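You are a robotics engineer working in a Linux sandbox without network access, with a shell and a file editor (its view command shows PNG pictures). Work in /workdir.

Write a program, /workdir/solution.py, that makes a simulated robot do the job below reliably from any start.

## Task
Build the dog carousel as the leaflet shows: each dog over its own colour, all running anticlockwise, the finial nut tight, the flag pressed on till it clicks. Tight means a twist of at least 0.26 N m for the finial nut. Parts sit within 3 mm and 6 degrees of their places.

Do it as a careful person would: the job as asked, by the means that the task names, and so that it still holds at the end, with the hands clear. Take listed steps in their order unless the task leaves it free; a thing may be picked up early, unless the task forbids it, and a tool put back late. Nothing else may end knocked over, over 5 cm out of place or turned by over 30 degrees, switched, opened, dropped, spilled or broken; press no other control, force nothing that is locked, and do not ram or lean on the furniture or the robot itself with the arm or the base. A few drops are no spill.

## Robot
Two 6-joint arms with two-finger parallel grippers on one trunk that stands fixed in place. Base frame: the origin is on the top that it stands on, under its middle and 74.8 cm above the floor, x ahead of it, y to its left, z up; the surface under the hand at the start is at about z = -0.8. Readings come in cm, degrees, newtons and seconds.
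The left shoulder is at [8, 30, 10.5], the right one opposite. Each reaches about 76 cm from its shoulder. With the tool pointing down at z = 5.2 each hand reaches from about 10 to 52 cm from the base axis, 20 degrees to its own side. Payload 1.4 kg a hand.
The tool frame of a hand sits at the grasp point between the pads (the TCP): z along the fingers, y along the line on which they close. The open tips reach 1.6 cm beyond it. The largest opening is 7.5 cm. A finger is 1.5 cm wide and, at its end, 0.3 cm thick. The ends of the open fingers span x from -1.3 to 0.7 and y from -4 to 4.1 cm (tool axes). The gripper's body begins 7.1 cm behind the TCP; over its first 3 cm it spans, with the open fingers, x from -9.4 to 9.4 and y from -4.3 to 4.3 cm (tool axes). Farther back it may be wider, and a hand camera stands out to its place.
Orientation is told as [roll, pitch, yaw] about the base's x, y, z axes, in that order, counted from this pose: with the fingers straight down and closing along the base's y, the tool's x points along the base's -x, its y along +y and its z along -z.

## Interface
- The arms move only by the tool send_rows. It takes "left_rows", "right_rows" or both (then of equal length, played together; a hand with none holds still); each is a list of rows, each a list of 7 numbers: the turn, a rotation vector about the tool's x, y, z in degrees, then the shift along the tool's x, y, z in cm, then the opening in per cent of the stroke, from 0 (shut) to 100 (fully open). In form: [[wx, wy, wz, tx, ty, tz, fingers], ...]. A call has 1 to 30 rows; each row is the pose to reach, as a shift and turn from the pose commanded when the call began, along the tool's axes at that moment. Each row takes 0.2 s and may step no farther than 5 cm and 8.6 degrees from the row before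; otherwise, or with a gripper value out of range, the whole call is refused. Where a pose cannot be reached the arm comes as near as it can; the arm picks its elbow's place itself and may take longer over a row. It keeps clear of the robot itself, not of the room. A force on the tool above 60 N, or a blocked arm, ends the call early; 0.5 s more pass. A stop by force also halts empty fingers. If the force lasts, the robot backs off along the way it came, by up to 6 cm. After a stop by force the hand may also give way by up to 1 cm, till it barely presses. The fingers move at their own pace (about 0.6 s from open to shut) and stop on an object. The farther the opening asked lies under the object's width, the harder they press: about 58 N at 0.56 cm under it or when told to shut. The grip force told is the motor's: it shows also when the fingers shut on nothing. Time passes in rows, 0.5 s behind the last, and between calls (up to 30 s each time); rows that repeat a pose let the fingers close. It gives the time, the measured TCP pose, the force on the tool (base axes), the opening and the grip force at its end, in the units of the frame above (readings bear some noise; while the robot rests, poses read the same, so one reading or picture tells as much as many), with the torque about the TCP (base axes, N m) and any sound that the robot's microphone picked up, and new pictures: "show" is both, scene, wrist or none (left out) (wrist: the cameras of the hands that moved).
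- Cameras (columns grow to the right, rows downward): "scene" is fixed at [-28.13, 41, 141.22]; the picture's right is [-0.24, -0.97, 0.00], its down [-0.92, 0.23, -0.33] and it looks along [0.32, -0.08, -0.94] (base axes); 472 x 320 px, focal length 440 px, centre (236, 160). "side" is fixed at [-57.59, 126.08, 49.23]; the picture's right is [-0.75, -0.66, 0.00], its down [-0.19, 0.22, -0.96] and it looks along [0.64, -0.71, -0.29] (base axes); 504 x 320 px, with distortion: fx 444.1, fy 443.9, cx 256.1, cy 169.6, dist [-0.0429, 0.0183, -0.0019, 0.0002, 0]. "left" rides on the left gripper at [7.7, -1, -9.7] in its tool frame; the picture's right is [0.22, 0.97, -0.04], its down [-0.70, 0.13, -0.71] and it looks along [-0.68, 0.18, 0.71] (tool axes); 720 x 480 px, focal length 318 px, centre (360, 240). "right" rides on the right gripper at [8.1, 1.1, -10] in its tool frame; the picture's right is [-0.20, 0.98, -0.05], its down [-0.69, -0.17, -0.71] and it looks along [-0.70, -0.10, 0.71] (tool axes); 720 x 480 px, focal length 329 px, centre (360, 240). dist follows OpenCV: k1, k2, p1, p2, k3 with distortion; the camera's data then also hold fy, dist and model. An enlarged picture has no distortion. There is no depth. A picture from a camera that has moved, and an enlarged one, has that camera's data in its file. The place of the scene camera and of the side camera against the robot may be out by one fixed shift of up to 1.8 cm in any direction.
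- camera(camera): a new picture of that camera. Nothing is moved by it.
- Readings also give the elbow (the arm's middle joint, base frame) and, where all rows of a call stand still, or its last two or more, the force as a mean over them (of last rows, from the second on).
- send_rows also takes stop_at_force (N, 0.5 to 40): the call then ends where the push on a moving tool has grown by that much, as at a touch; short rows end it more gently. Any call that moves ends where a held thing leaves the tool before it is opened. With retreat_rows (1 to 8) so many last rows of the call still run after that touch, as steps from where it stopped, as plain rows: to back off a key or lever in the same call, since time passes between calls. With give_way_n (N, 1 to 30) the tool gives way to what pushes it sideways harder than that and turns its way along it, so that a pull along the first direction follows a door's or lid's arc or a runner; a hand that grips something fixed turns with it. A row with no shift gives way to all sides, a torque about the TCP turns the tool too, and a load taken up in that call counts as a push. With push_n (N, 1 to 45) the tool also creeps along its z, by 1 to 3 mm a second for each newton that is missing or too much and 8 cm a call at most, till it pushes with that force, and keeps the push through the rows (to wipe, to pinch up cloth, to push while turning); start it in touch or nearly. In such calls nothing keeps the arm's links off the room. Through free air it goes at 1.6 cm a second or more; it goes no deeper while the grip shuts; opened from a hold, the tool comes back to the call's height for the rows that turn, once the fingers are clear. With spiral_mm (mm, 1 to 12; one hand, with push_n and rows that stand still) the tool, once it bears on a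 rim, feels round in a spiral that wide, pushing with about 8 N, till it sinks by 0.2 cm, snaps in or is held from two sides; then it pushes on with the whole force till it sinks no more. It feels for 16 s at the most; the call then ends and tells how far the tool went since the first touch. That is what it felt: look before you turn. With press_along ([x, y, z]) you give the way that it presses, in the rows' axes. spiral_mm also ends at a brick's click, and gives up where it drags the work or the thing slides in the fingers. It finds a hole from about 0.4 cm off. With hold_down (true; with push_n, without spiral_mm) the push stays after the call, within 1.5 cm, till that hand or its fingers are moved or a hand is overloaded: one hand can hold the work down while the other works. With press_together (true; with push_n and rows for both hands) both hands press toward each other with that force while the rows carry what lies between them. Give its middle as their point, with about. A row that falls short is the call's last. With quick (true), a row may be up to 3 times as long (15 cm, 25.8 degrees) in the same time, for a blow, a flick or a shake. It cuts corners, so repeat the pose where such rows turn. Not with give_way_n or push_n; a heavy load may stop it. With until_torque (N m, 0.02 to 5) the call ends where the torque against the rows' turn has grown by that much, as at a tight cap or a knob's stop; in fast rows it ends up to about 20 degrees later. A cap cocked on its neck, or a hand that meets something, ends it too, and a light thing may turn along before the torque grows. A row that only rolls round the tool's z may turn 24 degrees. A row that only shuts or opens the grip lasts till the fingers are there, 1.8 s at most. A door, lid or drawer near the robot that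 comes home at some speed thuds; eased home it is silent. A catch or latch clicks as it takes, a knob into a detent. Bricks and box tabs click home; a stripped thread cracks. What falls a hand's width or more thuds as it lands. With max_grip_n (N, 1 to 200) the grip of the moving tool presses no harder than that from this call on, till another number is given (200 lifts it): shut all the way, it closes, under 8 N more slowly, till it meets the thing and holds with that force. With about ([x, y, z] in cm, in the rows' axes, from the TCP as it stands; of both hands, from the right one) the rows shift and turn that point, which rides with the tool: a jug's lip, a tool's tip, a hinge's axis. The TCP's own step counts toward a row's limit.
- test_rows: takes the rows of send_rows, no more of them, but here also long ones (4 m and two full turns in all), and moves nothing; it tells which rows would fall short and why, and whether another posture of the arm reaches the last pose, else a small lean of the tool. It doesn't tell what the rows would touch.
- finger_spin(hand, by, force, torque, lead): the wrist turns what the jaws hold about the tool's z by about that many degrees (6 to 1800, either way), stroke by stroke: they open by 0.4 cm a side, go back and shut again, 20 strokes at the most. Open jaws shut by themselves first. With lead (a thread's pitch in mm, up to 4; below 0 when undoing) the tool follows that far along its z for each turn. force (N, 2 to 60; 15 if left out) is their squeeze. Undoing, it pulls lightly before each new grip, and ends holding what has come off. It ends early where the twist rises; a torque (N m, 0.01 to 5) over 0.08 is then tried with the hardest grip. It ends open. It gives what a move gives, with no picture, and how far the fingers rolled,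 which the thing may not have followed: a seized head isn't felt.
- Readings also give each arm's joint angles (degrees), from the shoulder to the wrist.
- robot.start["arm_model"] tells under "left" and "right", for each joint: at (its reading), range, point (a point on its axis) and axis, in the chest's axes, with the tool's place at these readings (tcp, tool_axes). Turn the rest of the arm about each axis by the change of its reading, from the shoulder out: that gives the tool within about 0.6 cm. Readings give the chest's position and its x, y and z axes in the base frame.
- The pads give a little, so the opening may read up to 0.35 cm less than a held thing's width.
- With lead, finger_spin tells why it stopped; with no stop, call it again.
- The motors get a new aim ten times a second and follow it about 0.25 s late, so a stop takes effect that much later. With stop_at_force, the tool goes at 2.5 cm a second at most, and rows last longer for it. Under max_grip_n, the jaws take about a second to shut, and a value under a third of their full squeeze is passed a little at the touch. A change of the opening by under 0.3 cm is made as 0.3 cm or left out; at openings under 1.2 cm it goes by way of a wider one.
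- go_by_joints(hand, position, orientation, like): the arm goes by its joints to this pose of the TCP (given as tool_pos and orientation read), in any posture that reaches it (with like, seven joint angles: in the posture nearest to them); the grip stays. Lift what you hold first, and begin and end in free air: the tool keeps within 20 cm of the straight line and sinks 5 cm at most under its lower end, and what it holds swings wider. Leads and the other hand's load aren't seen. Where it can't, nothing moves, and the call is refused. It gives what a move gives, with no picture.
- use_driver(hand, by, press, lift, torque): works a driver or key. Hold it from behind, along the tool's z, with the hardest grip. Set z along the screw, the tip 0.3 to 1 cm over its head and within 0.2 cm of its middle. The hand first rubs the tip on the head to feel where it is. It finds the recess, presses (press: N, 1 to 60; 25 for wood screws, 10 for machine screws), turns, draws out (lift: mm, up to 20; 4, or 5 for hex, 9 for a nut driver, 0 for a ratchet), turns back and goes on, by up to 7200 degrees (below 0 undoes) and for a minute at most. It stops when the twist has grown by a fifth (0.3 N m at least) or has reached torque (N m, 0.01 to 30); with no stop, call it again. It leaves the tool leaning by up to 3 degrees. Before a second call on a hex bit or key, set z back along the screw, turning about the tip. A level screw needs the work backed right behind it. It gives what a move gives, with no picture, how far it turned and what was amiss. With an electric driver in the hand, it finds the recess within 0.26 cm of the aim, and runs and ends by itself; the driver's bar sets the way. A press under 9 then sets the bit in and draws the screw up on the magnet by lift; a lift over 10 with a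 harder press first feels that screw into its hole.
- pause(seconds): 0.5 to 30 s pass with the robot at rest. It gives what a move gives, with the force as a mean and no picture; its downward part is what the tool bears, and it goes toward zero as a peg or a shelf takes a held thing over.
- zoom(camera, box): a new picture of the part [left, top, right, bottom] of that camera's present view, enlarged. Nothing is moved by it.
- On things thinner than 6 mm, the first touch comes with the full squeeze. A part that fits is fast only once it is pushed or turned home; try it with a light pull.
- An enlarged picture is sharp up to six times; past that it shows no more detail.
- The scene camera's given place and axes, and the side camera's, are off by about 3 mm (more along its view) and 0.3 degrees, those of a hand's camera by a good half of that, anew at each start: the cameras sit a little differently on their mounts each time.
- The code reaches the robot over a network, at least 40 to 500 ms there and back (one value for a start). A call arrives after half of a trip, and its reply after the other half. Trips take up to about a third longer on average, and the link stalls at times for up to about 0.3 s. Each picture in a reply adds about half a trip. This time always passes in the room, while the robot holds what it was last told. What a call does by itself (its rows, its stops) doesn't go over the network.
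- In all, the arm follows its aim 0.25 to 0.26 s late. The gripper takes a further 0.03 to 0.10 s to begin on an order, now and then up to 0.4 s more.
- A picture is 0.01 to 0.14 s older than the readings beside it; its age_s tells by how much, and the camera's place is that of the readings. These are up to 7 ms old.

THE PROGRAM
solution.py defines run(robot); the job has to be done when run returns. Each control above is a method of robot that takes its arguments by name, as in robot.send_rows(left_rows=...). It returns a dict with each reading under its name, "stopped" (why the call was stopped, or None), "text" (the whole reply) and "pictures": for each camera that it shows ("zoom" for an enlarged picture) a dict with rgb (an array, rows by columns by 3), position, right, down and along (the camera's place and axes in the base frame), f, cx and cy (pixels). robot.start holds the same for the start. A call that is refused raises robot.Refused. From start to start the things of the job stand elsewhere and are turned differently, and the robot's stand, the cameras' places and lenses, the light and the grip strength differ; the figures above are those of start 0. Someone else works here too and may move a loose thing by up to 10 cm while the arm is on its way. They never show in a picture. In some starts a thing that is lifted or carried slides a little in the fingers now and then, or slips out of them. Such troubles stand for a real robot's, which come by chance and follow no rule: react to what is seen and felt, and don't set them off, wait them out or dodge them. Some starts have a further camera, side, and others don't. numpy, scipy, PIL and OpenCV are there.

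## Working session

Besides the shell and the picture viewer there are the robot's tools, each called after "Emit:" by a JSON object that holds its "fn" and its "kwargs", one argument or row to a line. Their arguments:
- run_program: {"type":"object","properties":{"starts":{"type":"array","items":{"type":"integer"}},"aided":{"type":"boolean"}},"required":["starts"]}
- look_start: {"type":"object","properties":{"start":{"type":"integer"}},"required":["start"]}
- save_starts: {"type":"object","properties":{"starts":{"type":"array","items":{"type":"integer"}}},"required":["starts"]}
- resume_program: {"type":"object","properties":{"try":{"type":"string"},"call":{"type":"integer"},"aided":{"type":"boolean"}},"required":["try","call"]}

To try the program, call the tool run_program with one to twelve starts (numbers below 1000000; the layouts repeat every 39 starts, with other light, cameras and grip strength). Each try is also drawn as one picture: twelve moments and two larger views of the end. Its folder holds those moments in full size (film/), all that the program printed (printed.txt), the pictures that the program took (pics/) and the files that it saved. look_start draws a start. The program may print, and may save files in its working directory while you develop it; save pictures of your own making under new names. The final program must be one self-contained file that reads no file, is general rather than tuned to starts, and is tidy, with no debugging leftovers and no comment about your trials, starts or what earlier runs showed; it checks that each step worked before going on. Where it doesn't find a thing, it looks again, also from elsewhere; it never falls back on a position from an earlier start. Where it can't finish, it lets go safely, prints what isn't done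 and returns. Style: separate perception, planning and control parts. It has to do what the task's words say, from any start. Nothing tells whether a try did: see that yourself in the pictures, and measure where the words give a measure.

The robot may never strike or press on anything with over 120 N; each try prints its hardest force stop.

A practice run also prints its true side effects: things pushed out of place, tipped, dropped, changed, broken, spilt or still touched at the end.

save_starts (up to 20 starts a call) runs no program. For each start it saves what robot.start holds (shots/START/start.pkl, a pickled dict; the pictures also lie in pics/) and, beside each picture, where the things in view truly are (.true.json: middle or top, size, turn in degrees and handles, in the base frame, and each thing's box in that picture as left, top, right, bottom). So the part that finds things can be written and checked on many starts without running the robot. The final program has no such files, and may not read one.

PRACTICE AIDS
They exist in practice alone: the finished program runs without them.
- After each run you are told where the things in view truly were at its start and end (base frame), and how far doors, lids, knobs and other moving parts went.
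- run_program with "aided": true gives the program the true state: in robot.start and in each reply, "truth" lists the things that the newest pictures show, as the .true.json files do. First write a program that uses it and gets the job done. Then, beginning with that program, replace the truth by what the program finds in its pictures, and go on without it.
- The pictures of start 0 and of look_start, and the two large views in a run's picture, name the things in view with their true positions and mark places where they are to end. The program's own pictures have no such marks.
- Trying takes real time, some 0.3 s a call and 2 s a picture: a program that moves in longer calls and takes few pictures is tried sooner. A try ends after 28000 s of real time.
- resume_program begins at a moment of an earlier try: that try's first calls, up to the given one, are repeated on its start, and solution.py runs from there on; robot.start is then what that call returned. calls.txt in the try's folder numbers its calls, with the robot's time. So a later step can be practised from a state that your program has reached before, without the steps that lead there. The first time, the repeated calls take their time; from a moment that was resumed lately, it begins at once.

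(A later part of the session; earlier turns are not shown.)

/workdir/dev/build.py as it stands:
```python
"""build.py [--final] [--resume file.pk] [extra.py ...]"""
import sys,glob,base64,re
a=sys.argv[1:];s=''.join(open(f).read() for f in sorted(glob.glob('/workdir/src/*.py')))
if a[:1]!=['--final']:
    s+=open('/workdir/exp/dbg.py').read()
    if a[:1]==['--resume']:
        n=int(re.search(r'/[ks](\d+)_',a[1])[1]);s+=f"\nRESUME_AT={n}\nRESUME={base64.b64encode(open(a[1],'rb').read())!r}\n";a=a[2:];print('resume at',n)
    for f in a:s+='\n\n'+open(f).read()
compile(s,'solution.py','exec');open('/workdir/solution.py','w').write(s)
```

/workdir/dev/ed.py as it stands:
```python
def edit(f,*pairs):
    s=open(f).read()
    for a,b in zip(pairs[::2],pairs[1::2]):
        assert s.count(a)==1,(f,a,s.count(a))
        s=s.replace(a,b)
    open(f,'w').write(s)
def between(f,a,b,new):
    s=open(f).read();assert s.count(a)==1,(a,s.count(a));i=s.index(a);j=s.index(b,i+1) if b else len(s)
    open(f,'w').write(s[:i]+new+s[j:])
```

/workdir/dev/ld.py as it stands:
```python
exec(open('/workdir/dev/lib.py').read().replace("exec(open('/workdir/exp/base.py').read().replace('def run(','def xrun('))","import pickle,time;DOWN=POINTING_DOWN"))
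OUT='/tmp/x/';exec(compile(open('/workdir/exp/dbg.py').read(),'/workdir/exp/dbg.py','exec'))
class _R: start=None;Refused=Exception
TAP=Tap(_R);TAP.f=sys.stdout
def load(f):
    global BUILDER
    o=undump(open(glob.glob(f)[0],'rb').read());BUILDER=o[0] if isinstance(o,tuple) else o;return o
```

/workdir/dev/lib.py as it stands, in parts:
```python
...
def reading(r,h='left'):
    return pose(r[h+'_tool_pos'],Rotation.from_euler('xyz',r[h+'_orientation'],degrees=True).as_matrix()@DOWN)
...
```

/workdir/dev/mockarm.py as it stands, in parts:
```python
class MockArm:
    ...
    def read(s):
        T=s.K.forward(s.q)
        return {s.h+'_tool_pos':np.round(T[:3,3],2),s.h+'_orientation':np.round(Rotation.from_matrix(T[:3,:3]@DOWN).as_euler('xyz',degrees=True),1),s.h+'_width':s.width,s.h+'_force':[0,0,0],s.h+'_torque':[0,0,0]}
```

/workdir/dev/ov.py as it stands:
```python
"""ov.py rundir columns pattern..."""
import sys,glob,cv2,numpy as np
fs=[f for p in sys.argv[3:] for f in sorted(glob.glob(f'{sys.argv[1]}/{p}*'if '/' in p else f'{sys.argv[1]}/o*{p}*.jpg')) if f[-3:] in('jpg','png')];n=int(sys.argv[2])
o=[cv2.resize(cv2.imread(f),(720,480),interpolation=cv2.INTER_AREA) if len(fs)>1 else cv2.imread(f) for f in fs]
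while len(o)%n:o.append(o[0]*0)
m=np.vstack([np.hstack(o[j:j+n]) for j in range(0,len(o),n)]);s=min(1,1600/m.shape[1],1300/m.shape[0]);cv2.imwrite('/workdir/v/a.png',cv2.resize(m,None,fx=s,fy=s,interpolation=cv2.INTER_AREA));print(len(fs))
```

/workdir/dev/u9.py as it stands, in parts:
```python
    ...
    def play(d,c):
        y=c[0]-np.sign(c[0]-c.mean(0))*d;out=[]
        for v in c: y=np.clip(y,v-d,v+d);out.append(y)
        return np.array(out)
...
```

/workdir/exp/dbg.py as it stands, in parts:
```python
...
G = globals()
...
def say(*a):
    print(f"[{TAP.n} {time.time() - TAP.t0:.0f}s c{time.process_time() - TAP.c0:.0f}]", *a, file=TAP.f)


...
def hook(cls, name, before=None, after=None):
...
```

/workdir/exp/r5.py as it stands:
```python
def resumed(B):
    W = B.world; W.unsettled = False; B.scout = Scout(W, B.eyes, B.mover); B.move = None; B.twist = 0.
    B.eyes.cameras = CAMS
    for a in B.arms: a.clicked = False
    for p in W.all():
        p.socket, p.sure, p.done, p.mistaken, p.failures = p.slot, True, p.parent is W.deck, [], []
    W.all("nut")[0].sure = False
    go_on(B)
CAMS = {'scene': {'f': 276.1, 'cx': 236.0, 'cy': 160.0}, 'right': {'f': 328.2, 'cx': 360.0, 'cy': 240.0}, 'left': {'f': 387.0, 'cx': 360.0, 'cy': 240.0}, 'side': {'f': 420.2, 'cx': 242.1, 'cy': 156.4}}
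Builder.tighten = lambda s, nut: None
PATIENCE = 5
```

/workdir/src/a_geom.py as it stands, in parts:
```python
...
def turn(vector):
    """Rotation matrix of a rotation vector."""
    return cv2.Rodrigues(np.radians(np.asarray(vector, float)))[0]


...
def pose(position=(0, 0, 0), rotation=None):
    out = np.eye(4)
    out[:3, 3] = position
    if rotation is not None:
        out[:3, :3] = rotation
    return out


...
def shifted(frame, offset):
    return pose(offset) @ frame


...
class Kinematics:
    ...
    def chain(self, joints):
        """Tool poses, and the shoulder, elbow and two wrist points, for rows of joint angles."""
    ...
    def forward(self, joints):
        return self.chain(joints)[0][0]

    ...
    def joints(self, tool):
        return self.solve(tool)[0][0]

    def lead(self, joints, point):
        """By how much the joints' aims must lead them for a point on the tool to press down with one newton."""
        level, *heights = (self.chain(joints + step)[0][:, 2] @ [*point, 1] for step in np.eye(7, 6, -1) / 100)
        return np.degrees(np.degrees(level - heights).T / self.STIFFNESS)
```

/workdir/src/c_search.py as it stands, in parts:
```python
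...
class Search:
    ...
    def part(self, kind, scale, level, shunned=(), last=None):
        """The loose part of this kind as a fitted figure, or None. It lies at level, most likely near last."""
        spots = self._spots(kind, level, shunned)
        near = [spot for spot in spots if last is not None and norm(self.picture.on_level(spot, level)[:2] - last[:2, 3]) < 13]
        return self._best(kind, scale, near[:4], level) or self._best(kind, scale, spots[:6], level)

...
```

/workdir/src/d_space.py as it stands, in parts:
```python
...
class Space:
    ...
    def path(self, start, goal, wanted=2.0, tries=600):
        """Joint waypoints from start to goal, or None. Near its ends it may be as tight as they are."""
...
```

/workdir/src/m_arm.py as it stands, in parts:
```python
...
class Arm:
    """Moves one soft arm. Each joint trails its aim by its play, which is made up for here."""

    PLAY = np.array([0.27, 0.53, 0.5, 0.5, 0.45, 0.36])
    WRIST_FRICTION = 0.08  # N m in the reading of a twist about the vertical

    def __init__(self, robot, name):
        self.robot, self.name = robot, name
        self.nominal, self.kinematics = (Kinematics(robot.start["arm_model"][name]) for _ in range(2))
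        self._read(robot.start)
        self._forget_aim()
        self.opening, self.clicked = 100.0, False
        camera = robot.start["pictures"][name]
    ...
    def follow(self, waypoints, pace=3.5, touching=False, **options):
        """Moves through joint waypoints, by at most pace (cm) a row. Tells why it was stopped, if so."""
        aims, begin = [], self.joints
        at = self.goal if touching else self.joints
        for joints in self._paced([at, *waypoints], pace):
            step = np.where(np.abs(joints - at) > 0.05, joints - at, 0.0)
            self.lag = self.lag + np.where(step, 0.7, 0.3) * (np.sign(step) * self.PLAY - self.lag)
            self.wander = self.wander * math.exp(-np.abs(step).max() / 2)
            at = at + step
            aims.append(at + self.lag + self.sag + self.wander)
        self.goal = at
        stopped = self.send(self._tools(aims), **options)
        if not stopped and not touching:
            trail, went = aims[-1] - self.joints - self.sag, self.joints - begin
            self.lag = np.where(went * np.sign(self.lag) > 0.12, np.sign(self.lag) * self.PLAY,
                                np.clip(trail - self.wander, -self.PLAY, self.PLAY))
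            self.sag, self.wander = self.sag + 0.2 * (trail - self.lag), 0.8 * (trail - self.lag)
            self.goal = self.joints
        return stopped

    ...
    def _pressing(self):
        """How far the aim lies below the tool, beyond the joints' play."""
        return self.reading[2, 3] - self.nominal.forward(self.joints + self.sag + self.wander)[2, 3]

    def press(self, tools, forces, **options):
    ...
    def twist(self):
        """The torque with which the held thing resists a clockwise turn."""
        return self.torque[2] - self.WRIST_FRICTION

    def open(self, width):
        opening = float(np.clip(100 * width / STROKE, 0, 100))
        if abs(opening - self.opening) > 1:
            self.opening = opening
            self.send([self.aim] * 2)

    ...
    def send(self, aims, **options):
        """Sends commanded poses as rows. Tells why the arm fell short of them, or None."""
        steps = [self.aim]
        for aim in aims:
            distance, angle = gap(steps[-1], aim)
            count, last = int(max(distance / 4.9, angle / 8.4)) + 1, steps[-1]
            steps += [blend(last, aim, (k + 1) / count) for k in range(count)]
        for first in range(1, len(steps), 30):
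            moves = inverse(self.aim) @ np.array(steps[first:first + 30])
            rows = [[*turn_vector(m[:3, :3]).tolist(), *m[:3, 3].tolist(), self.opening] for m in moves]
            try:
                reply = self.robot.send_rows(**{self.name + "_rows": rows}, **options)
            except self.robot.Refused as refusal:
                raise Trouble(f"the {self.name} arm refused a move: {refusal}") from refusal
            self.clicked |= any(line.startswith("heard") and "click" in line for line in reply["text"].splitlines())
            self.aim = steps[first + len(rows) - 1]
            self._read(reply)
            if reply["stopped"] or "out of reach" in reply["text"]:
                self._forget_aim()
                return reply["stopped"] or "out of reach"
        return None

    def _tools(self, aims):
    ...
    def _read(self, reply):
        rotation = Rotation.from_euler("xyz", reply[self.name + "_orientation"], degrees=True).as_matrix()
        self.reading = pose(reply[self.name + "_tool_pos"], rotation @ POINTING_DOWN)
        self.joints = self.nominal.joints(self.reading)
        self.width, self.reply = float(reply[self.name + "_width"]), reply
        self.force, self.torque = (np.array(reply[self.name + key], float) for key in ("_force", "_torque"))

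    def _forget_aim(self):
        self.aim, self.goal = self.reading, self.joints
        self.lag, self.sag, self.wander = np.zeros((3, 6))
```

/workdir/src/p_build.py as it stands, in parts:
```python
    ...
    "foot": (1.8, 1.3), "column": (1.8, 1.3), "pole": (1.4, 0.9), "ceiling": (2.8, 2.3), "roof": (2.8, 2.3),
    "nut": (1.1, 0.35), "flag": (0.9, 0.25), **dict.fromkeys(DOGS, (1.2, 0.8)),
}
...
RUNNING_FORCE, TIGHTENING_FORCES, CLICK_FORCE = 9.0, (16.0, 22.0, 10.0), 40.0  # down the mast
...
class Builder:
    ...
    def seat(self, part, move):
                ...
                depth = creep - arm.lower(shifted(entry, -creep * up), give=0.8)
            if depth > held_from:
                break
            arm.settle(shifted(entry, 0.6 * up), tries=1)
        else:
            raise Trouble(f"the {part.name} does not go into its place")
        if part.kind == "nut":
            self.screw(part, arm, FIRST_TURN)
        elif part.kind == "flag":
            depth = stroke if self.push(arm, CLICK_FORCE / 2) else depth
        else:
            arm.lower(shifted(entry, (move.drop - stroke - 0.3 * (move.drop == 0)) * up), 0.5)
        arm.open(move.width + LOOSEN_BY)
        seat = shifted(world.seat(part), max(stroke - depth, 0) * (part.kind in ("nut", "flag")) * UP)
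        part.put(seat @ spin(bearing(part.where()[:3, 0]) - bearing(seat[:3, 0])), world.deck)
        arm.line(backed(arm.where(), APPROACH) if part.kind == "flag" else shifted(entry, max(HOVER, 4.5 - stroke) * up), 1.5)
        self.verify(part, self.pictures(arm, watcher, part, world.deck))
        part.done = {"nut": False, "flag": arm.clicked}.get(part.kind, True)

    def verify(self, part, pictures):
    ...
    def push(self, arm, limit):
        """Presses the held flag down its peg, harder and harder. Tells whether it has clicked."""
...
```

View /workdir/v/a.png

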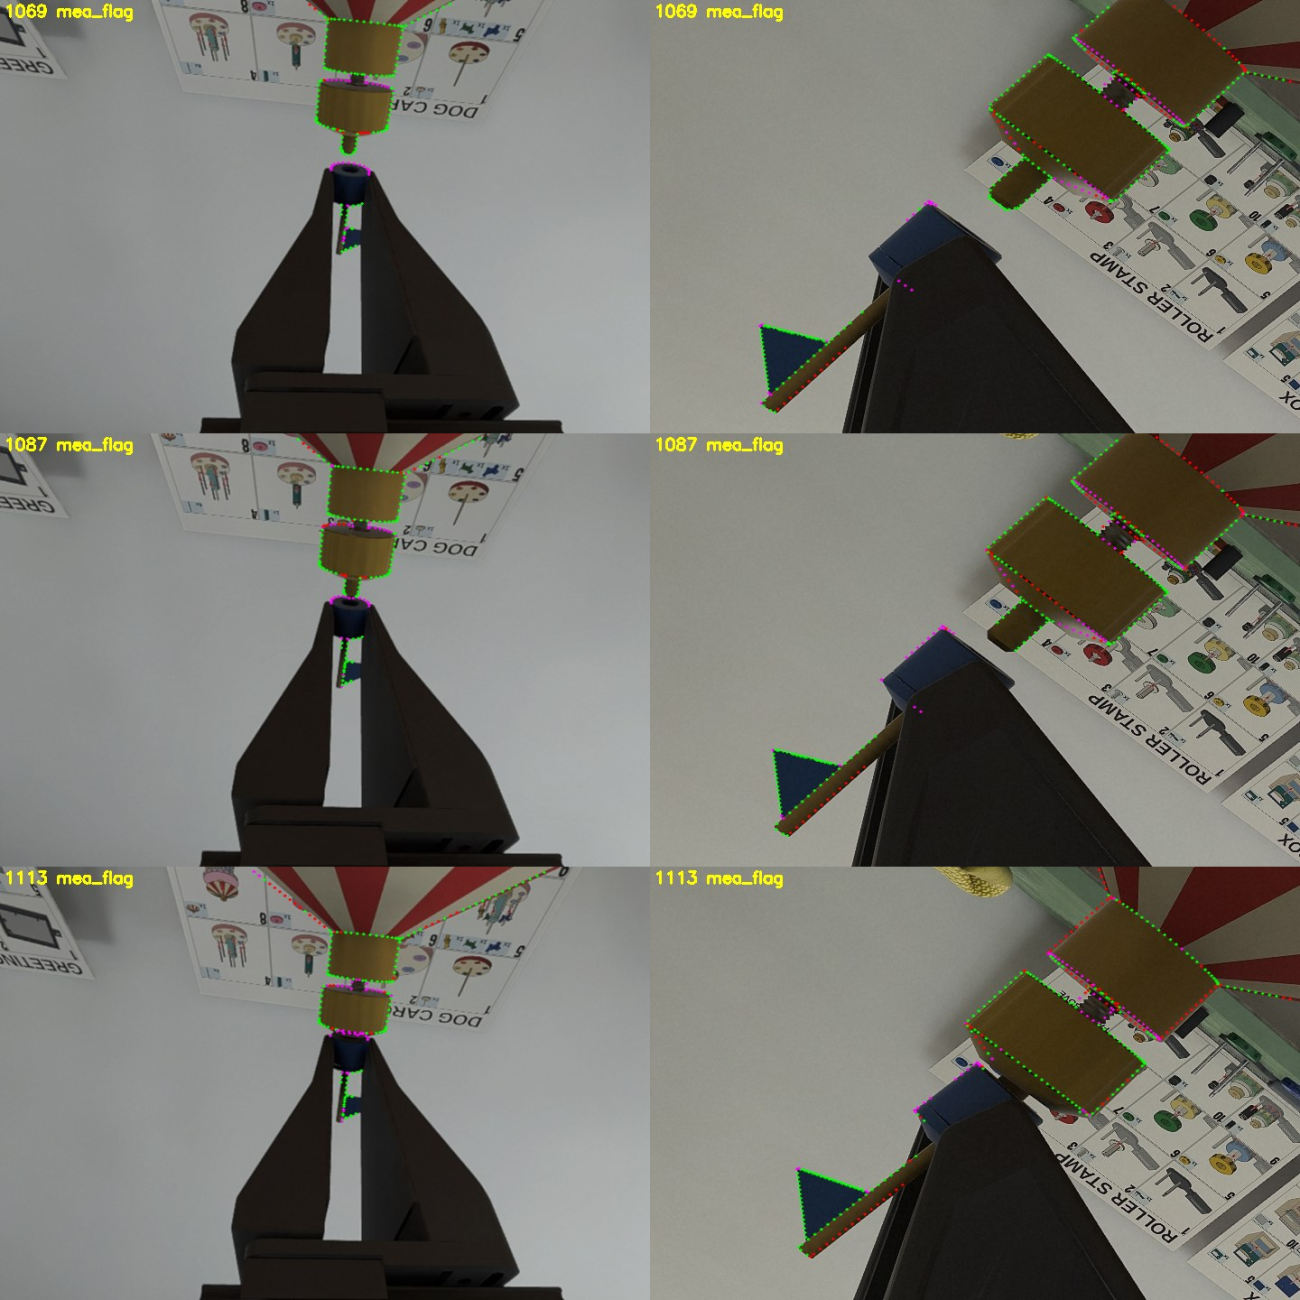

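```bash
cd /workdir && python3 dev/ov.py runs/026_start9 2 1234_mea 1261_mea; python3 - <<'E'
import pickle
L=pickle.load(open('/workdir/runs/026_start9/calls.pkl','rb'))
for n,name,kw,r in L:
    if n in (1107,1108): print(n,[ (k,v) for k,v in r.items() if not k.startswith(('left_','right_','chest','truth','text'))])
    if n in (1087,1113,1136,1184,1212,1261):
        print(n,[(t['name'][-6:],t['centre'],t.get('tilt')) for t in r.get('truth',[]) if any(k in t['name'] for k in ('deck','nut','flag'))])
E
```

```text
4
1087 [('l deck', [33.9, 29.4, 8.1], 0)]
1107 [('stopped', None), ('time_s', 1472.2), ("left joints allow a turn about the tool's z of", [130.0, -130.0])]
1108 [('stopped', None), ('time_s', 1473.3), ('left hand out of reach, approached as far as the arm can', "row 2 (row 2: the arm would meet the robot's body; short by 1.1 cm and 2.0 degrees)"), ("left joints allow a turn about the tool's z of", [0.0, -130.0])]
1113 [('l deck', [33.7, 29.3, 8.1], 1)]
1136 [('l deck', [32.9, 29.0, 8.2], 1)]
1184 [('l deck', [30.6, 29.0, 8.1], 0)]
1212 [('l deck', [30.6, 29.0, 8.1], 0)]
1261 [('l deck', [30.6, 29.0, 8.1], 0)]
```

View /workdir/v/a.png

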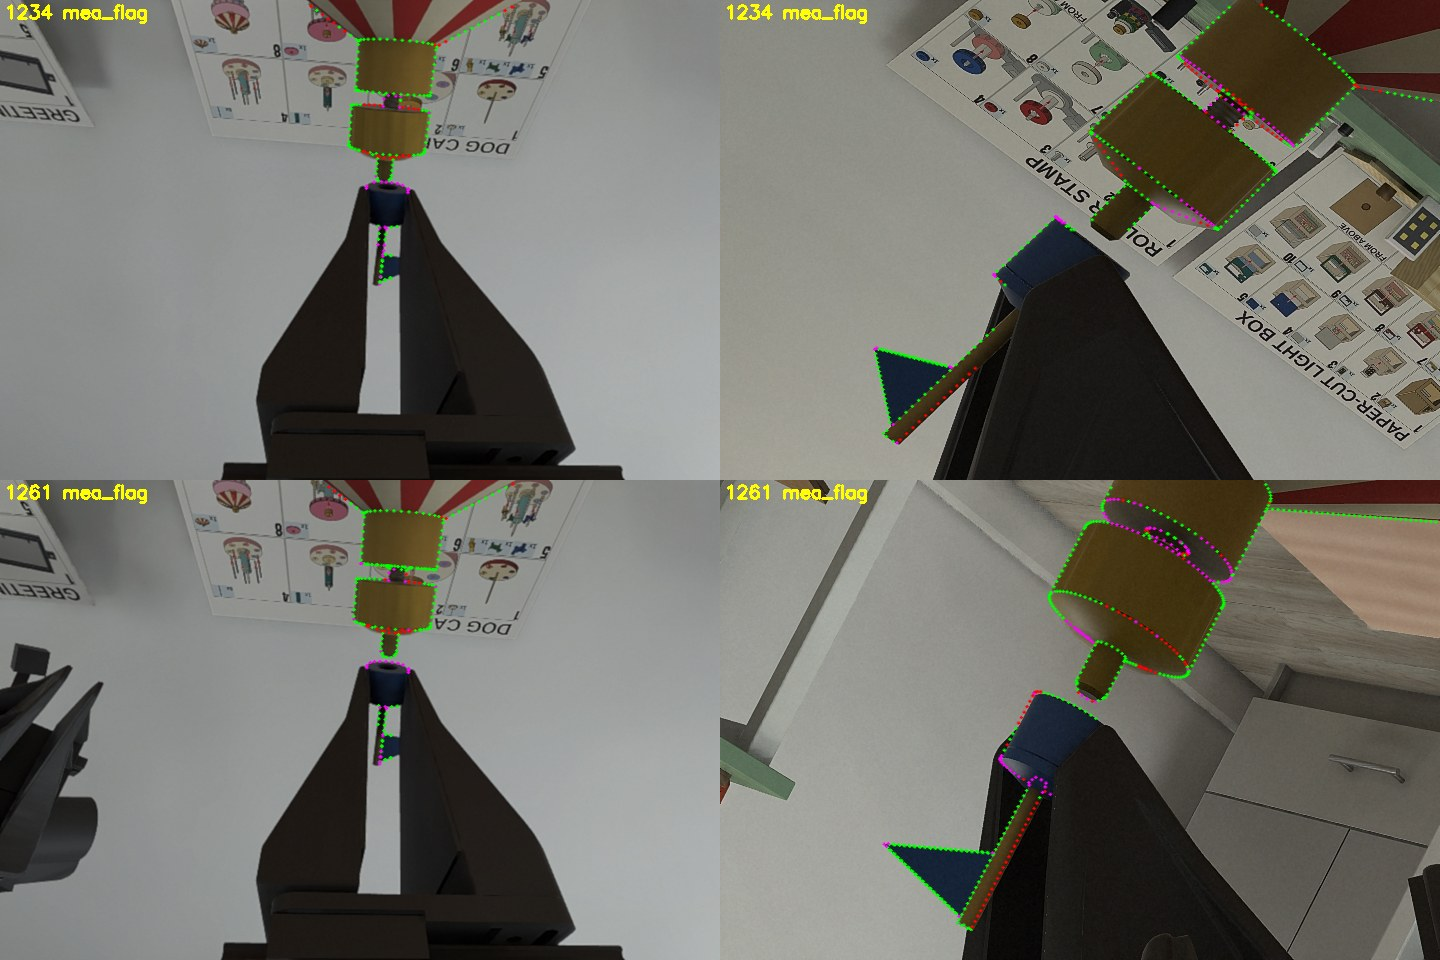

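```bash
cd /workdir && grep -n "> send_rows" runs/022_start9/log.txt | cut -c1-170 | head -4; n=$(grep -m1 "torque" runs/022_start9/log.txt | sed 's/^\[\([0-9]*\).*/\1/'); grep -A4 -B1 "^$n " runs/022_start9/moves.txt | cut -c1-170; grep -n "def lead" -A14 src/a_geom.py; grep -rl go_by_joints exp runs/*/calls.txt | head
```

```text
82:[1158 627s c40]   > send_rows stopped in row 5 (left hand): the torque grew by the amount asked; the commanded pose is now the measured one
318:[1460 1750s c85]   > send_rows stopped in row 3 (left hand): the torque grew by the amount asked; the commanded pose is now the measured one
512:[1683 2512s c110]   > send_rows stopped in row 3 (left hand): the torque grew by the amount asked; the commanded pose is now the measured one
706:[1906 3230s c133]   > send_rows stopped in row 3 (left hand): the torque grew by the amount asked; the commanded pose is now the measured one
1157 l 2 at [32.95 27.74 18.91] trail [-1.55 -0.16 -1.71] err  F [ 0.9 -0.4  9.9] T [-0.11 -0.24 -0.05] w 2.48
1158 l 23 at [32.95 28.01 19.01] trail [0. 0. 0.] err  F [-0.3 -0.3 -0.1] T [ 0.04 -0.02 -0.04] w 2.48
1159 l 2 at [32.95 28.02 19.  ] trail [ 0.   -0.01  0.01] err  F [-0.3 -0.1 -1. ] T [ 0.02 -0.01  0.02] w 4.28
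1160 l 4 at [32.09 27.39 21.68] trail [ 0.12 -0.01  0.22] err [-0.21  0.98 -0.14 -0.08 -0.01 -0.21] F [-2.   1.4 -3.5] T [-0.04 -0.06 -0.06] w 4.28
1161 r 23 at [ 30.22 -31.32  33.26] trail [-0.19 -0.05 -0.66] err  F [1.1 1.6 3.7] T [ 0.03 -0.06  0.07] w 1.49
1162 l 7 at [32.12 27.72 27.06] trail [-0.07  0.02  0.29] err  F [-1.9 -0.3 -2.6] T [ 0.05 -0.09  0.1 ] w 4.28
183:    def lead(self, joints, point):
184-        """By how much the joints' aims must lead them for a point on the tool to press down with one newton."""
185-        level, *heights = (self.chain(joints + step)[0][:, 2] @ [*point, 1] for step in np.eye(7, 6, -1) / 100)
186-        return np.degrees(np.degrees(level - heights).T / self.STIFFNESS)
exp/base.py
runs/006_start2/calls.txt
runs/006_start31/calls.txt
runs/007_start2/calls.txt
runs/008_start2/calls.txt
runs/009_start2/calls.txt
runs/010_start2/calls.txt
runs/012_start0/calls.txt
runs/012_start1/calls.txt
runs/012_start11/calls.txt
```

```bash
cd /workdir && grep -n -B3 -A6 go_by_joints exp/base.py | cut -c1-200; grep -h go_by_joints runs/012_start0/calls.txt | head -3 | cut -c1-250; sed -n '100,186p' src/a_geom.py
```

```text
14-        if r['stopped']:print(tag,'STOP',r['stopped'])
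15-        return r
16-    def jump(s,T,tag='jump'):
17:        r=s.r.go_by_joints(hand=s.h,position=T[:3,3].tolist(),orientation=Rotation.from_matrix(T[:3,:3]@DOWN).as_euler('xyz',degrees=True).tolist())
18-        s.cmd=T.copy();return s.note(tag,r)
19-    def rows(s,Ts,tag='rows',**kw):
20-        for i in range(0,len(Ts),30):
21-            rows=[]
22-            for T in Ts[i:i+30]:
23-                D=inverse(s.cmd)@T;rows.append([*turn_vector(D[:3,:3]).tolist(),*D[:3,3].tolist(),s.open])
1 0.9 s go_by_joints
2 2.3 s go_by_joints


def twist(a, b):
    """Turn and shift that lead from pose b to pose a."""
    return np.concatenate([turn_vector(a[:3, :3] @ b[:3, :3].T), a[:3, 3] - b[:3, 3]])


class Kinematics:
    """Closed-form model of one arm. Joints: swing, shoulder, elbow, wrist pitch, wrist tilt, roll."""

    SHOULDER_OUT, SHOULDER_UP = 2.0, 10.5
    UPPER, FORE, FORE_BEND = 26.4, 25.224, 13.76
    WRIST, HAND, CRANK = 7.4, 16.63, 4.4
    STIFFNESS = np.array([80.0, 80.0, 80.0, 10.0, 10.0, 10.0])  # N m per radian

    def __init__(self, model):
        self.base = np.array([model["point"][0][0], model["point"][0][1], 0.0])
        self.offsets = np.zeros(6)
        self.sense = np.sign(model["axis"][0][2])
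        self.limits = np.delete(np.array(model["range"], float), 2, axis=0)

    def chain(self, joints):
        """Tool poses, and the shoulder, elbow and two wrist points, for rows of joint angles."""
        q = np.radians(np.atleast_2d(joints) + self.offsets)
        swing = self.sense * q[:, 0]
        zero = np.zeros(len(q))
        out = np.stack([np.cos(swing), np.sin(swing), zero], 1)
        side = np.stack([-np.sin(swing), np.cos(swing), zero], 1)

        def pitched(angle):
            return np.sin(angle)[:, None] * out + np.cos(angle)[:, None] * UP

        shoulder = self.base + self.SHOULDER_OUT * out + self.SHOULDER_UP * UP
        elbow = shoulder + self.UPPER * pitched(q[:, 1])
        wrist = elbow + self.FORE * pitched(q[:, 1] + q[:, 2] - math.radians(self.FORE_BEND))
        pitch = q[:, 1] + q[:, 2] + q[:, 3]
        ahead, back = pitched(pitch), pitched(pitch + math.pi / 2)
        centre = wrist + self.WRIST * ahead
        tilt = (-self.sense * (q[:, 4] - math.pi / 2))[:, None]
        z = np.cos(tilt) * ahead + np.sin(tilt) * side
        across = np.cos(tilt) * side - np.sin(tilt) * ahead
        roll = (self.sense * q[:, 5])[:, None]
        x = np.cos(roll) * back + np.sin(roll) * across
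        y = np.cos(roll) * across - np.sin(roll) * back
        tool = np.zeros((len(q), 4, 4))
        tool[:, :3, 0], tool[:, :3, 1], tool[:, :3, 2] = x, y, z
        tool[:, :3, 3] = centre + self.HAND * z + self.CRANK * x
        tool[:, 3, 3] = 1.0
        return tool, np.stack([shoulder, elbow, wrist, centre], 1)

    def forward(self, joints):
        return self.chain(joints)[0][0]

    def solve(self, tools):
        """Joint angles for tool poses, and how far (degrees) they stay inside the joint limits."""
        tools = np.asarray(tools).reshape(-1, 4, 4)
        x, z = tools[:, :3, 0], tools[:, :3, 2]
        centre = tools[:, :3, 3] - self.HAND * z - self.CRANK * x - self.base
        swing = np.arctan2(centre[:, 1], centre[:, 0])
        zero = np.zeros(len(tools))
        out = np.stack([np.cos(swing), np.sin(swing), zero], 1)
        side = np.stack([-np.sin(swing), np.cos(swing), zero], 1)
        tilt = np.arcsin(np.clip((z * side).sum(1), -1, 1))
        pitch = math.pi - np.arctan2((z * out).sum(1), -z[:, 2])
        back = np.cos(pitch)[:, None] * out - np.sin(pitch)[:, None] * UP
        roll = np.arctan2((x * np.cross(z, back)).sum(1), (x * back).sum(1))
        far = np.hypot(centre[:, 0], centre[:, 1]) - self.SHOULDER_OUT - self.WRIST * np.sin(pitch)
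        high = centre[:, 2] - self.SHOULDER_UP - self.WRIST * np.cos(pitch)
        cosine = (far ** 2 + high ** 2 - self.UPPER ** 2 - self.FORE ** 2) / (2 * self.UPPER * self.FORE)
        bend = np.arccos(np.clip(cosine, -1, 1))
        shoulder = np.arctan2(far, high) - np.arctan2(self.FORE * np.sin(bend),
                                                      self.UPPER + self.FORE * np.cos(bend))
        elbow = bend + math.radians(self.FORE_BEND)
        joints = np.degrees(np.stack([self.sense * swing, shoulder, elbow, pitch - shoulder - elbow,
                                      math.pi / 2 - self.sense * tilt, self.sense * roll], 1)) - self.offsets
        return joints, np.where(cosine > 0.995, -1.0, self.margin(joints))

    def margin(self, joints):
        return np.minimum(joints - self.limits[:, 0], self.limits[:, 1] - joints).min(-1)

    def joints(self, tool):
        return self.solve(tool)[0][0]

    def lead(self, joints, point):
        """By how much the joints' aims must lead them for a point on the tool to press down with one newton."""
        level, *heights = (self.chain(joints + step)[0][:, 2] @ [*point, 1] for step in np.eye(7, 6, -1) / 100)
        return np.degrees(np.degrees(level - heights).T / self.STIFFNESS)
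```

```bash
cd /workdir && python3 - <<'E'
import sys;sys.path.insert(0,'dev')
from ed import *
edit('src/m_arm.py','''            if reply["stopped"] or "out of reach" in reply["text"]:
                self._forget_aim()
                return reply["stopped"] or "out of reach"
        return None
''','''            if reply["stopped"]:
                self._forget_aim()
                return reply["stopped"]
            if "out of reach" in reply["text"]:
                self._let_up()
                return "out of reach"
        return None

    def _let_up(self):
        """Makes the present pose the commanded one."""
        place_now = {key: self.reply[f"{self.name}_{reading}"] for key, reading in
                     (("position", "tool_pos"), ("orientation", "orientation"), ("like", "joint angles"))}
        with contextlib.suppress(self.robot.Refused):
            reply = self.robot.go_by_joints(hand=self.name, **place_now)
            self._forget_aim()
            self._read(reply)
''','''            trail, went = aims[-1] - self.joints - self.sag, self.joints - begin
''','''            trail, went = aims[-1] - self.joints - self.sag, self.joints - begin
            if np.abs(trail + self.sag).max() > self.HELD_UP:
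                self._let_up()
                return "held up"
''','''    WRIST_FRICTION =''','''    HELD_UP = 6.0  # a joint that trails by more than this is not free
    WRIST_FRICTION =''',
'''        """How far the aim lies below the tool, beyond the joints' play."""
        return self.reading[2, 3] - self.nominal.forward(self.joints + self.sag + self.wander)[2, 3]
''','''        """How far the aim lies below the tool, beyond the joints' play; it counts less where the arm is very soft."""
        below, per_newton = self.reading[2, 3] - self.nominal.chain(
            self.joints + [self.sag + self.wander, *self.nominal.lead(self.joints, PAD)])[0][:, 2, 3]
        return below / max(1.0, per_newton / 0.3)
''')
edit('src/p_build.py','''        elif part.kind == "flag":
            depth = stroke if self.push(arm, CLICK_FORCE / 2) else depth
        else:
''','''        elif part.kind != "flag":
''','"flag": (0.9, 0.25)','"flag": (1.0, 0.45)',
'''        part.done = {"nut": False, "flag": arm.clicked}.get(part.kind, True)
''','''        part.done = not loose
''','''        seat = shifted(world.seat(part), max(stroke - depth, 0) * (part.kind in ("nut", "flag")) * UP)
''','''        loose = part.kind in ("nut", "flag")
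        seat = shifted(world.seat(part), max(stroke - depth, 0.25) * loose * UP)
''')
E
export OMP_NUM_THREADS=1; python3 - <<'E'
exec(open('/workdir/dev/ld.py').read())
for f in sorted(glob.glob('/workdir/runs/017_start9/k*.pk'))[::3]:
    B=load(f);print([a.sag.round(1) for a in B.arms])
a=B.arms[0]
for r in (15,25,35,45):
  for lean in (-30,0,30,60):
    T=pose([8+r,30,10],turn([0,-lean,0])@POINTING_DOWN);q=a.nominal.joints(T)
    print(r,lean,round(T[2,3]-a.nominal.forward(q+a.nominal.lead(q,PAD)[0])[2,3],2),end=' | ')
E
ls runs/026_start9/k*; cat > exp/r6.py <<'E'
PATIENCE = 4
def _t(s, m, r, tool, *a, **k):
    if not a and not G.get("tested"):
        G["tested"] = 1; s._let_up(); say("let up", twist(s.aim, s.reading))
hook("Arm", "lower", after=_t)
E
```

```text
[array([-0.3, -0.5,  0.1, -0.1,  0. , -0.1]), array([ 0.3,  0.2, -0.3,  0.2,  0.1,  0.1])]
[array([-0.2, -0.4,  0. , -0.1,  0.1, -0.1]), array([ 0.3,  0.2, -0.4,  0.1,  0.1,  0.2])]
15 -30 0.29 | 15 0 0.1 | 15 30 0.24 | 15 60 0.61 | 25 -30 0.34 | 25 0 0.15 | 25 30 0.29 | 25 60 0.68 | 35 -30 1.18 | 35 0 0.23 | 35 30 0.37 | 35 60 0.74 | 45 -30 3.78 | 45 0 1.62 | 45 30 0.47 | 45 60 0.84 | runs/026_start9/k0989_nut.pk
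runs/026_start9/k1044_flag.pk
runs/026_start9/k1044_nut.pk
runs/026_start9/k1110_flag.pk
runs/026_start9/k1133_flag.pk
runs/026_start9/k1157_flag.pk
runs/026_start9/k1181_flag.pk
runs/026_start9/k1314_end.pk
```

```bash
cd /workdir && python3 - <<'E'
import sys;sys.path.insert(0,'dev')
from ed import *
edit('src/m_arm.py','''        with contextlib.suppress(self.robot.Refused):
            reply = self.robot.go_by_joints(hand=self.name, **place_now)
            self._forget_aim()
            self._read(reply)
''','''        with contextlib.suppress(self.robot.Refused):
            reply, self.aim = self.robot.go_by_joints(hand=self.name, **place_now), self.reading
            self._read(reply)
        self._restart(self.aim)
''','''                self._forget_aim()
                return reply["stopped"]
''','''                self._restart(self.reading)
                return reply["stopped"]
''','''        self._forget_aim()
        self.opening''','''        self._restart(self.reading)
        self.opening''','''    def _forget_aim(self):
        self.aim, self.goal = self.reading, self.joints
''','''    def _restart(self, aim):
        self.aim, self.goal = aim, self.joints
''')
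E
python3 dev/build.py --resume runs/017_start9/k0989_nut.pk exp/r5.py exp/r6.py
```

```text
resume at 989
```

Emit:
{"fn": "resume_program", "kwargs": {
  "try": "017_start9",
  "call": 989,
  "aided": true
}}

```text
start 9: the program ran to its end; ended at 1642 s after 247 calls; force stops 0; side effects: none; picture: runs/027_start9/film.png
truly, at the start (base frame, cm): carousel deck middle [34.0, 29.5, 8.1], turned 77.0 degrees; column foot middle [31.7, 44.0, -0.4], turned 139.0 degrees; carousel column middle [35.5, 62.2, 3.6], turned 11.0 degrees; carousel ceiling middle [45.1, 48.5, 0.6], turned -83.0 degrees; striped carousel roof middle [44.5, 6.2, 1.4], turned -82.0 degrees; carousel pole middle [21.2, 52.8, 5.0], turned -25.0 degrees; red card dog middle [16.2, 23.0, 0.5], turned 156.0 degrees; carousel pole middle [22.6, 49.5, 5.0], turned -102.0 degrees; orange card dog middle [20.0, 36.3, 0.5], turned 73.0 degrees; carousel pole middle [23.9, 46.3, 5.0], turned 18.0 degrees; yellow card dog middle [26.0, 7.9, 0.5], turned -100.0 degrees; carousel pole middle [24.5, 54.1, 5.0], turned -162.0 degrees; green card dog middle [17.6, 2.0, 0.5], turned -49.0 degrees; carousel pole middle [25.8, 50.9, 5.0], turned -131.0 degrees; blue card dog middle [31.8, 5.5, 0.5], turned 27.0 degrees; carousel pole middle [27.2, 47.6, 5.0], turned 67.0 degrees
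truly, at the end (base frame, cm): carousel deck middle [33.9, 29.4, 8.1], turned 77.0 degrees; column foot middle [33.9, 29.5, 1.6], turned 141.0 degrees; carousel column middle [33.9, 29.5, 6.5], turned -47.0 degrees; carousel ceiling middle [33.9, 29.5, 11.3], turned -95.0 degrees; striped carousel roof middle [33.9, 29.5, 13.6], turned -49.0 degrees; carousel pole middle [37.3, 33.5, 5.1], turned -105.0 degrees; red card dog middle [39.1, 28.7, 4.0], turned 77.0 degrees; carousel pole middle [30.5, 25.4, 5.1], turned 117.0 degrees; orange card dog middle [37.2, 33.6, 4.0], turned 136.0 degrees; carousel pole middle [28.7, 30.4, 5.1], turned -34.0 degrees; yellow card dog middle [32.0, 34.4, 4.0], turned -163.0 degrees; carousel pole middle [39.1, 28.5, 5.1], turned 117.0 degrees; green card dog middle [28.7, 30.3, 4.0], turned -106.0 degrees; carousel pole middle [35.7, 24.4, 5.1], turned 133.0 degrees; blue card dog middle [30.5, 25.3, 4.0], turned -46.0 degrees; purple card dog middle [35.8, 24.5, 4.0], turned 17.0 degrees
Trying again: the flag has not clicked
Trying again: the flag has not clicked
Trying again: the flag has not clicked
Giving up the flag could not be mounted
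['flag']
calls 1236 wall 578 cpu 35
```

```bash
cd /workdir && cut -c1-170 runs/027_start9/log.txt | sed -n '19,85p'
```

```text
[1050 136s c10] == ADVANCE flag 
[1050 136s c11] plan flag [47.25 27.31  1.17]y8t90.0 left w1.5 lean14 q[ 13.  44.  73.  68. 101. -64.] drop0.0 c1.4 
[1054 142s c11]   _refit flag 0.93 n75 g1 p1 d[-0.    0.   -0.27 -0.03 -0.01  0.  ] hand[0.01 0.   0.07]
[1059 146s c12]   _refit flag 0.93 n92 g1 p1 d[ 0.    0.    0.13 -0.04  0.02  0.  ] hand[ 0.01 -0.    0.06]
[1064 149s c12]   shut 1.36 56.5
[1067 156s c12]   watcher (array([  49.,   -8.,  123.,   23.,   70., -100.]), array([  3.64, -38.38,  -1.26]))
[1069 159s c13]   measure flag 0.63 n132 g1 p2 d[ 0.28 -0.13  1.56 -0.03 -0.   -0.22] deck 13/36[-0.06  0.03 -0.16] pole 176/230 hand[-0.06 -0.03  0.38]
[1074 164s c14]   measure flag 0.62 n143 g1 p2 d[-0.05  0.3   1.14  0.05 -0.01  0.04] deck 12/28[ 0.    0.01 -0.05] pole 165/220 hand[-0.06  0.05  0.36]
[1112 239s c14]   lower 33 calls, short 0.40 F[ 0.8 -1.6  1.5]
[1116 244s c15]   _refit deck 0.57 n1512 g1 p2 d[0.   0.   1.31 0.13 0.13 0.  ] hand[-0.28  0.06  0.33]
[1116 245s c16]   inspect flag 0.82 n157 g1 p2 d[-0.08 -0.   -1.02 -0.    0.   -0.12] seat[76.75  0.13]
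[1116 245s c16] == ADVANCE flag deck
[1116 245s c17] plan flag [33.68 28.49 19.36]y65 left w1.5 lean28 q[  6. -10.  97.  71. 106.  43.] drop0.0 c1.3 
[1118 248s c17]   watcher (array([  49.,   -8.,  123.,   23.,   70., -100.]), array([  3.46, -38.31,  -0.21]))
[1120 251s c18]   _refit deck 0.59 n1557 g1 p2 d[ 0.    0.    0.34 -0.09  0.02  0.  ] hand[-0.07  0.05  0.27]
[1120 252s c19]   inspect flag 0.82 n146 g1 p2 d[ 0.3  -0.   -1.83 -0.02  0.    0.02] seat[74.92  0.15]
[1126 258s c21]   _refit deck 0.60 n1597 g1 p2 d[ 0.    0.    0.25 -0.03  0.01  0.  ] hand[-0.1   0.08  0.23]
[1126 259s c22]   inspect flag 0.74 n121 g1 p2 d[ 0.39 -0.44  0.83 -0.   -0.01  0.03] seat[75.75  0.19]
[1132 267s c22]   shut 1.36 56.6
[1133 271s c22]   press 2 F[ 1.7 -0.7  1.5] T[0.04 0.1  0.01] err[-0.06 -0.08 -0.05 -0.03] 
[1134 275s c22]   press 4 F[ 2.8 -0.1  4.7] T[ 0.01 -0.03  0.06] err[-0.15 -0.08 -0.02 -0.06] 
[1135 280s c22]   press 6 F[0.3 0.4 3.7] T[0.08 0.02 0.02] err[-0.26 -0.08 -0.15 -0.1 ] 
[1136 284s c22]   press 8 F[ 0.9 -0.4  7.2] T[ 0.06 -0.05  0.  ] err[-0.15 -0.09 -0.1  -0.14] 
[1137 288s c22]   press 10 F[ 2.9 -0.2  9.7] T[ 0.08 -0.06 -0.03] err[-0.31 -0.11 -0.15 -0.15] 
[1138 292s c22]   press 12 F[ 1.2 -0.8 11.4] T[0.11 0.01 0.02] err[-0.11 -0.13 -0.05 -0.19] 
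[1139 295s c22]   press 14 F[ 0.8 -0.6 13.3] T[ 0.17 -0.05  0.  ] err[-0.22 -0.16 -0.12 -0.21] 
[1140 300s c22]   > send_rows heard: snap
[1140 300s c22]   press 16 F[ 1.  -1.1 14.5] T[ 0.11 -0.1   0.04] err[-0.07 -0.19 -0.04 -0.34] 
[1141 304s c22]   press 18 F[-0.2 -0.5 15.4] T[ 0.15 -0.1   0.02] err[-0.19 -0.25 -0.06 -0.36] 
[1142 308s c22]   press 20 F[ 1.  -0.3 17.2] T[ 0.23 -0.01  0.01] err[-0.18 -0.26 -0.01 -0.39] 
[1143 312s c22]   press 22 F[ 0.9  0.2 19.5] T[ 0.19 -0.04 -0.01] err[-0.21 -0.3  -0.06 -0.63] 
[1144 317s c22]   press 24 F[ 0.1  0.  18. ] T[ 0.27 -0.11  0.08] err[-0.28 -0.24 -0.11 -0.74] 
[1145 322s c22]   press 26 F[-0.4  0.8 18.1] T[ 0.07 -0.28  0.03] err[-0.29 -0.32 -0.11 -0.84] 
[1146 327s c22]   press 28 F[ 0.  -0.1 21.5] T[ 0.24 -0.1   0.03] err[-0.19 -0.33 -0.02 -0.88] 
[1147 331s c22]   press 30 F[-1.9 -0.1 21.6] T[ 0.21 -0.35  0.05] err[-0.15 -0.34 -0.04 -0.9 ] 
[1148 335s c22]   press 32 F[ 1.4 -0.2 25.4] T[ 0.3  -0.21  0.  ] err[-0.25 -0.35 -0.06 -0.91] 
[1149 340s c22]   press 34 F[ 1.8 -0.3 26.6] T[ 0.36 -0.2   0.  ] err[-0.3  -0.37 -0.1  -0.92] 
[1150 344s c22]   press 36 F[ 1.7  0.1 29.3] T[ 0.25 -0.35  0.04] err[-0.11 -0.38 -0.04 -0.94] 
[1151 348s c22]   press 38 F[ 1.8  0.2 31.7] T[ 0.38 -0.33 -0.03] err[-0.11 -0.39 -0.04 -0.96] 
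[1152 353s c22]   press 40 F[ 1.7  0.6 33.4] T[ 0.34 -0.25  0.05] err[-0.06 -0.4  -0.03 -0.98] 
[1153 362s c22]   press 0 F[-2.3  1.1  1.4] T[ 0.05 -0.06 -0.05] err[-0.14  0.39 -0.08  0.79] 
[1155 365s c22] !! TROUBLE the flag has not clicked
[1157 366s c22] == ADVANCE flag deck
[1157 366s c22] plan flag [33.53 28.51 19.41]y65t0.8 left w1.5 lean33 q[  27.  -14.  111.   74.  121. -100.] drop0.0 c2.1 
[1158 369s c22]   watcher (array([  49.,   -8.,  123.,   23.,   70., -100.]), array([  3.59, -38.29,  -0.32]))
[1160 372s c24]   _refit deck 0.61 n1709 g1 p2 d[ 0.    0.    0.02 -0.07  0.1   0.  ] hand[-0.04  0.11  0.28]
[1160 373s c25]   inspect flag 0.63 n154 g1 p2 d[-0.66  0.47 -2.24  0.   -0.02  0.09] seat[73.52  0.28]
[1164 378s c27]   _refit deck 0.63 n1667 g1 p2 d[ 0.    0.    0.18 -0.03 -0.03  0.  ] hand[-0.02  0.05  0.3 ]
[1164 379s c29]   inspect flag 0.72 n114 g1 p2 d[ 0.37 -0.53 -0.97  0.02  0.   -0.2 ] seat[72.55  0.08]
[1168 385s c29]   shut 1.36 57.3
[1169 389s c29]   press 2 F[ 0.4 -0.2  2.3] T[-0.08 -0.03  0.03] err[ 0.1   0.    0.04 -0.02] 
[1170 392s c29]   press 4 F[ 2.5 -0.7  5.4] T[-0.01  0.02 -0.06] err[ 0.   -0.02 -0.06 -0.08] 
[1171 396s c29]   press 6 F[-1.1 -0.5  4.2] T[0.1  0.06 0.  ] err[ 0.06 -0.05  0.01 -0.13] 
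[1172 399s c29]   press 8 F[ 0.6 -1.7  8.2] T[0.02 0.07 0.  ] err[-0.14 -0.06 -0.08 -0.15] 
[1173 402s c29]   press 10 F[-0.6  0.2  7.7] T[0.08 0.04 0.  ] err[-0.04 -0.11 -0.01 -0.19] 
[1174 406s c29]   press 12 F[ 0.9 -0.2  9.6] T[0.1  0.02 0.07] err[-0.04 -0.16  0.03 -0.24] 
[1175 409s c29]   press 14 F[ 1.3  0.2 12.8] T[ 0.11 -0.02  0.05] err[-0.24 -0.19 -0.11 -0.25] 
[1176 412s c29]   press 16 F[ 0.6  0.7 14.7] T[0.15 0.   0.  ] err[-0.24 -0.2  -0.11 -0.31] 
[1177 416s c29]   press 18 F[-0.1  0.2 17.6] T[ 0.08 -0.02  0.  ] err[-0.18 -0.18 -0.08 -0.47] 
[1178 419s c29]   press 20 F[ 3.   1.7 18.8] T[ 0.06  0.02 -0.03] err[-0.33 -0.2  -0.1  -0.56] 
[1179 422s c29]   press 22 F[ 1.5  1.  18.2] T[ 0.19 -0.06  0.03] err[-0.28 -0.21 -0.13 -0.66] 
[1180 426s c29]   press 24 F[ 3.2 -0.5 20.7] T[ 0.18 -0.08  0.06] err[-0.28 -0.29 -0.06 -0.77] 
[1181 430s c29]   press 26 F[ 1.1  2.3 20.6] T[ 0.24 -0.12  0.04] err[-0.18 -0.31 -0.04 -0.8 ] 
[1182 434s c29]   press 28 F[-0.3  1.  21.7] T[ 0.29 -0.13  0.09] err[-0.12 -0.32  0.02 -0.85] 
[1183 438s c29]   press 30 F[ 1.9  0.5 25.2] T[ 0.27 -0.16  0.09] err[-0.22 -0.34 -0.01 -0.87] 
[1184 441s c29]   press 32 F[ 3.2  1.8 27. ] T[ 0.29 -0.23  0.04] err[-0.37 -0.37 -0.09 -0.9 ] 
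[1185 445s c29]   press 34 F[-0.3  2.7 27.6] T[ 0.29 -0.23  0.02] err[-0.32 -0.37 -0.07 -0.93] 
```

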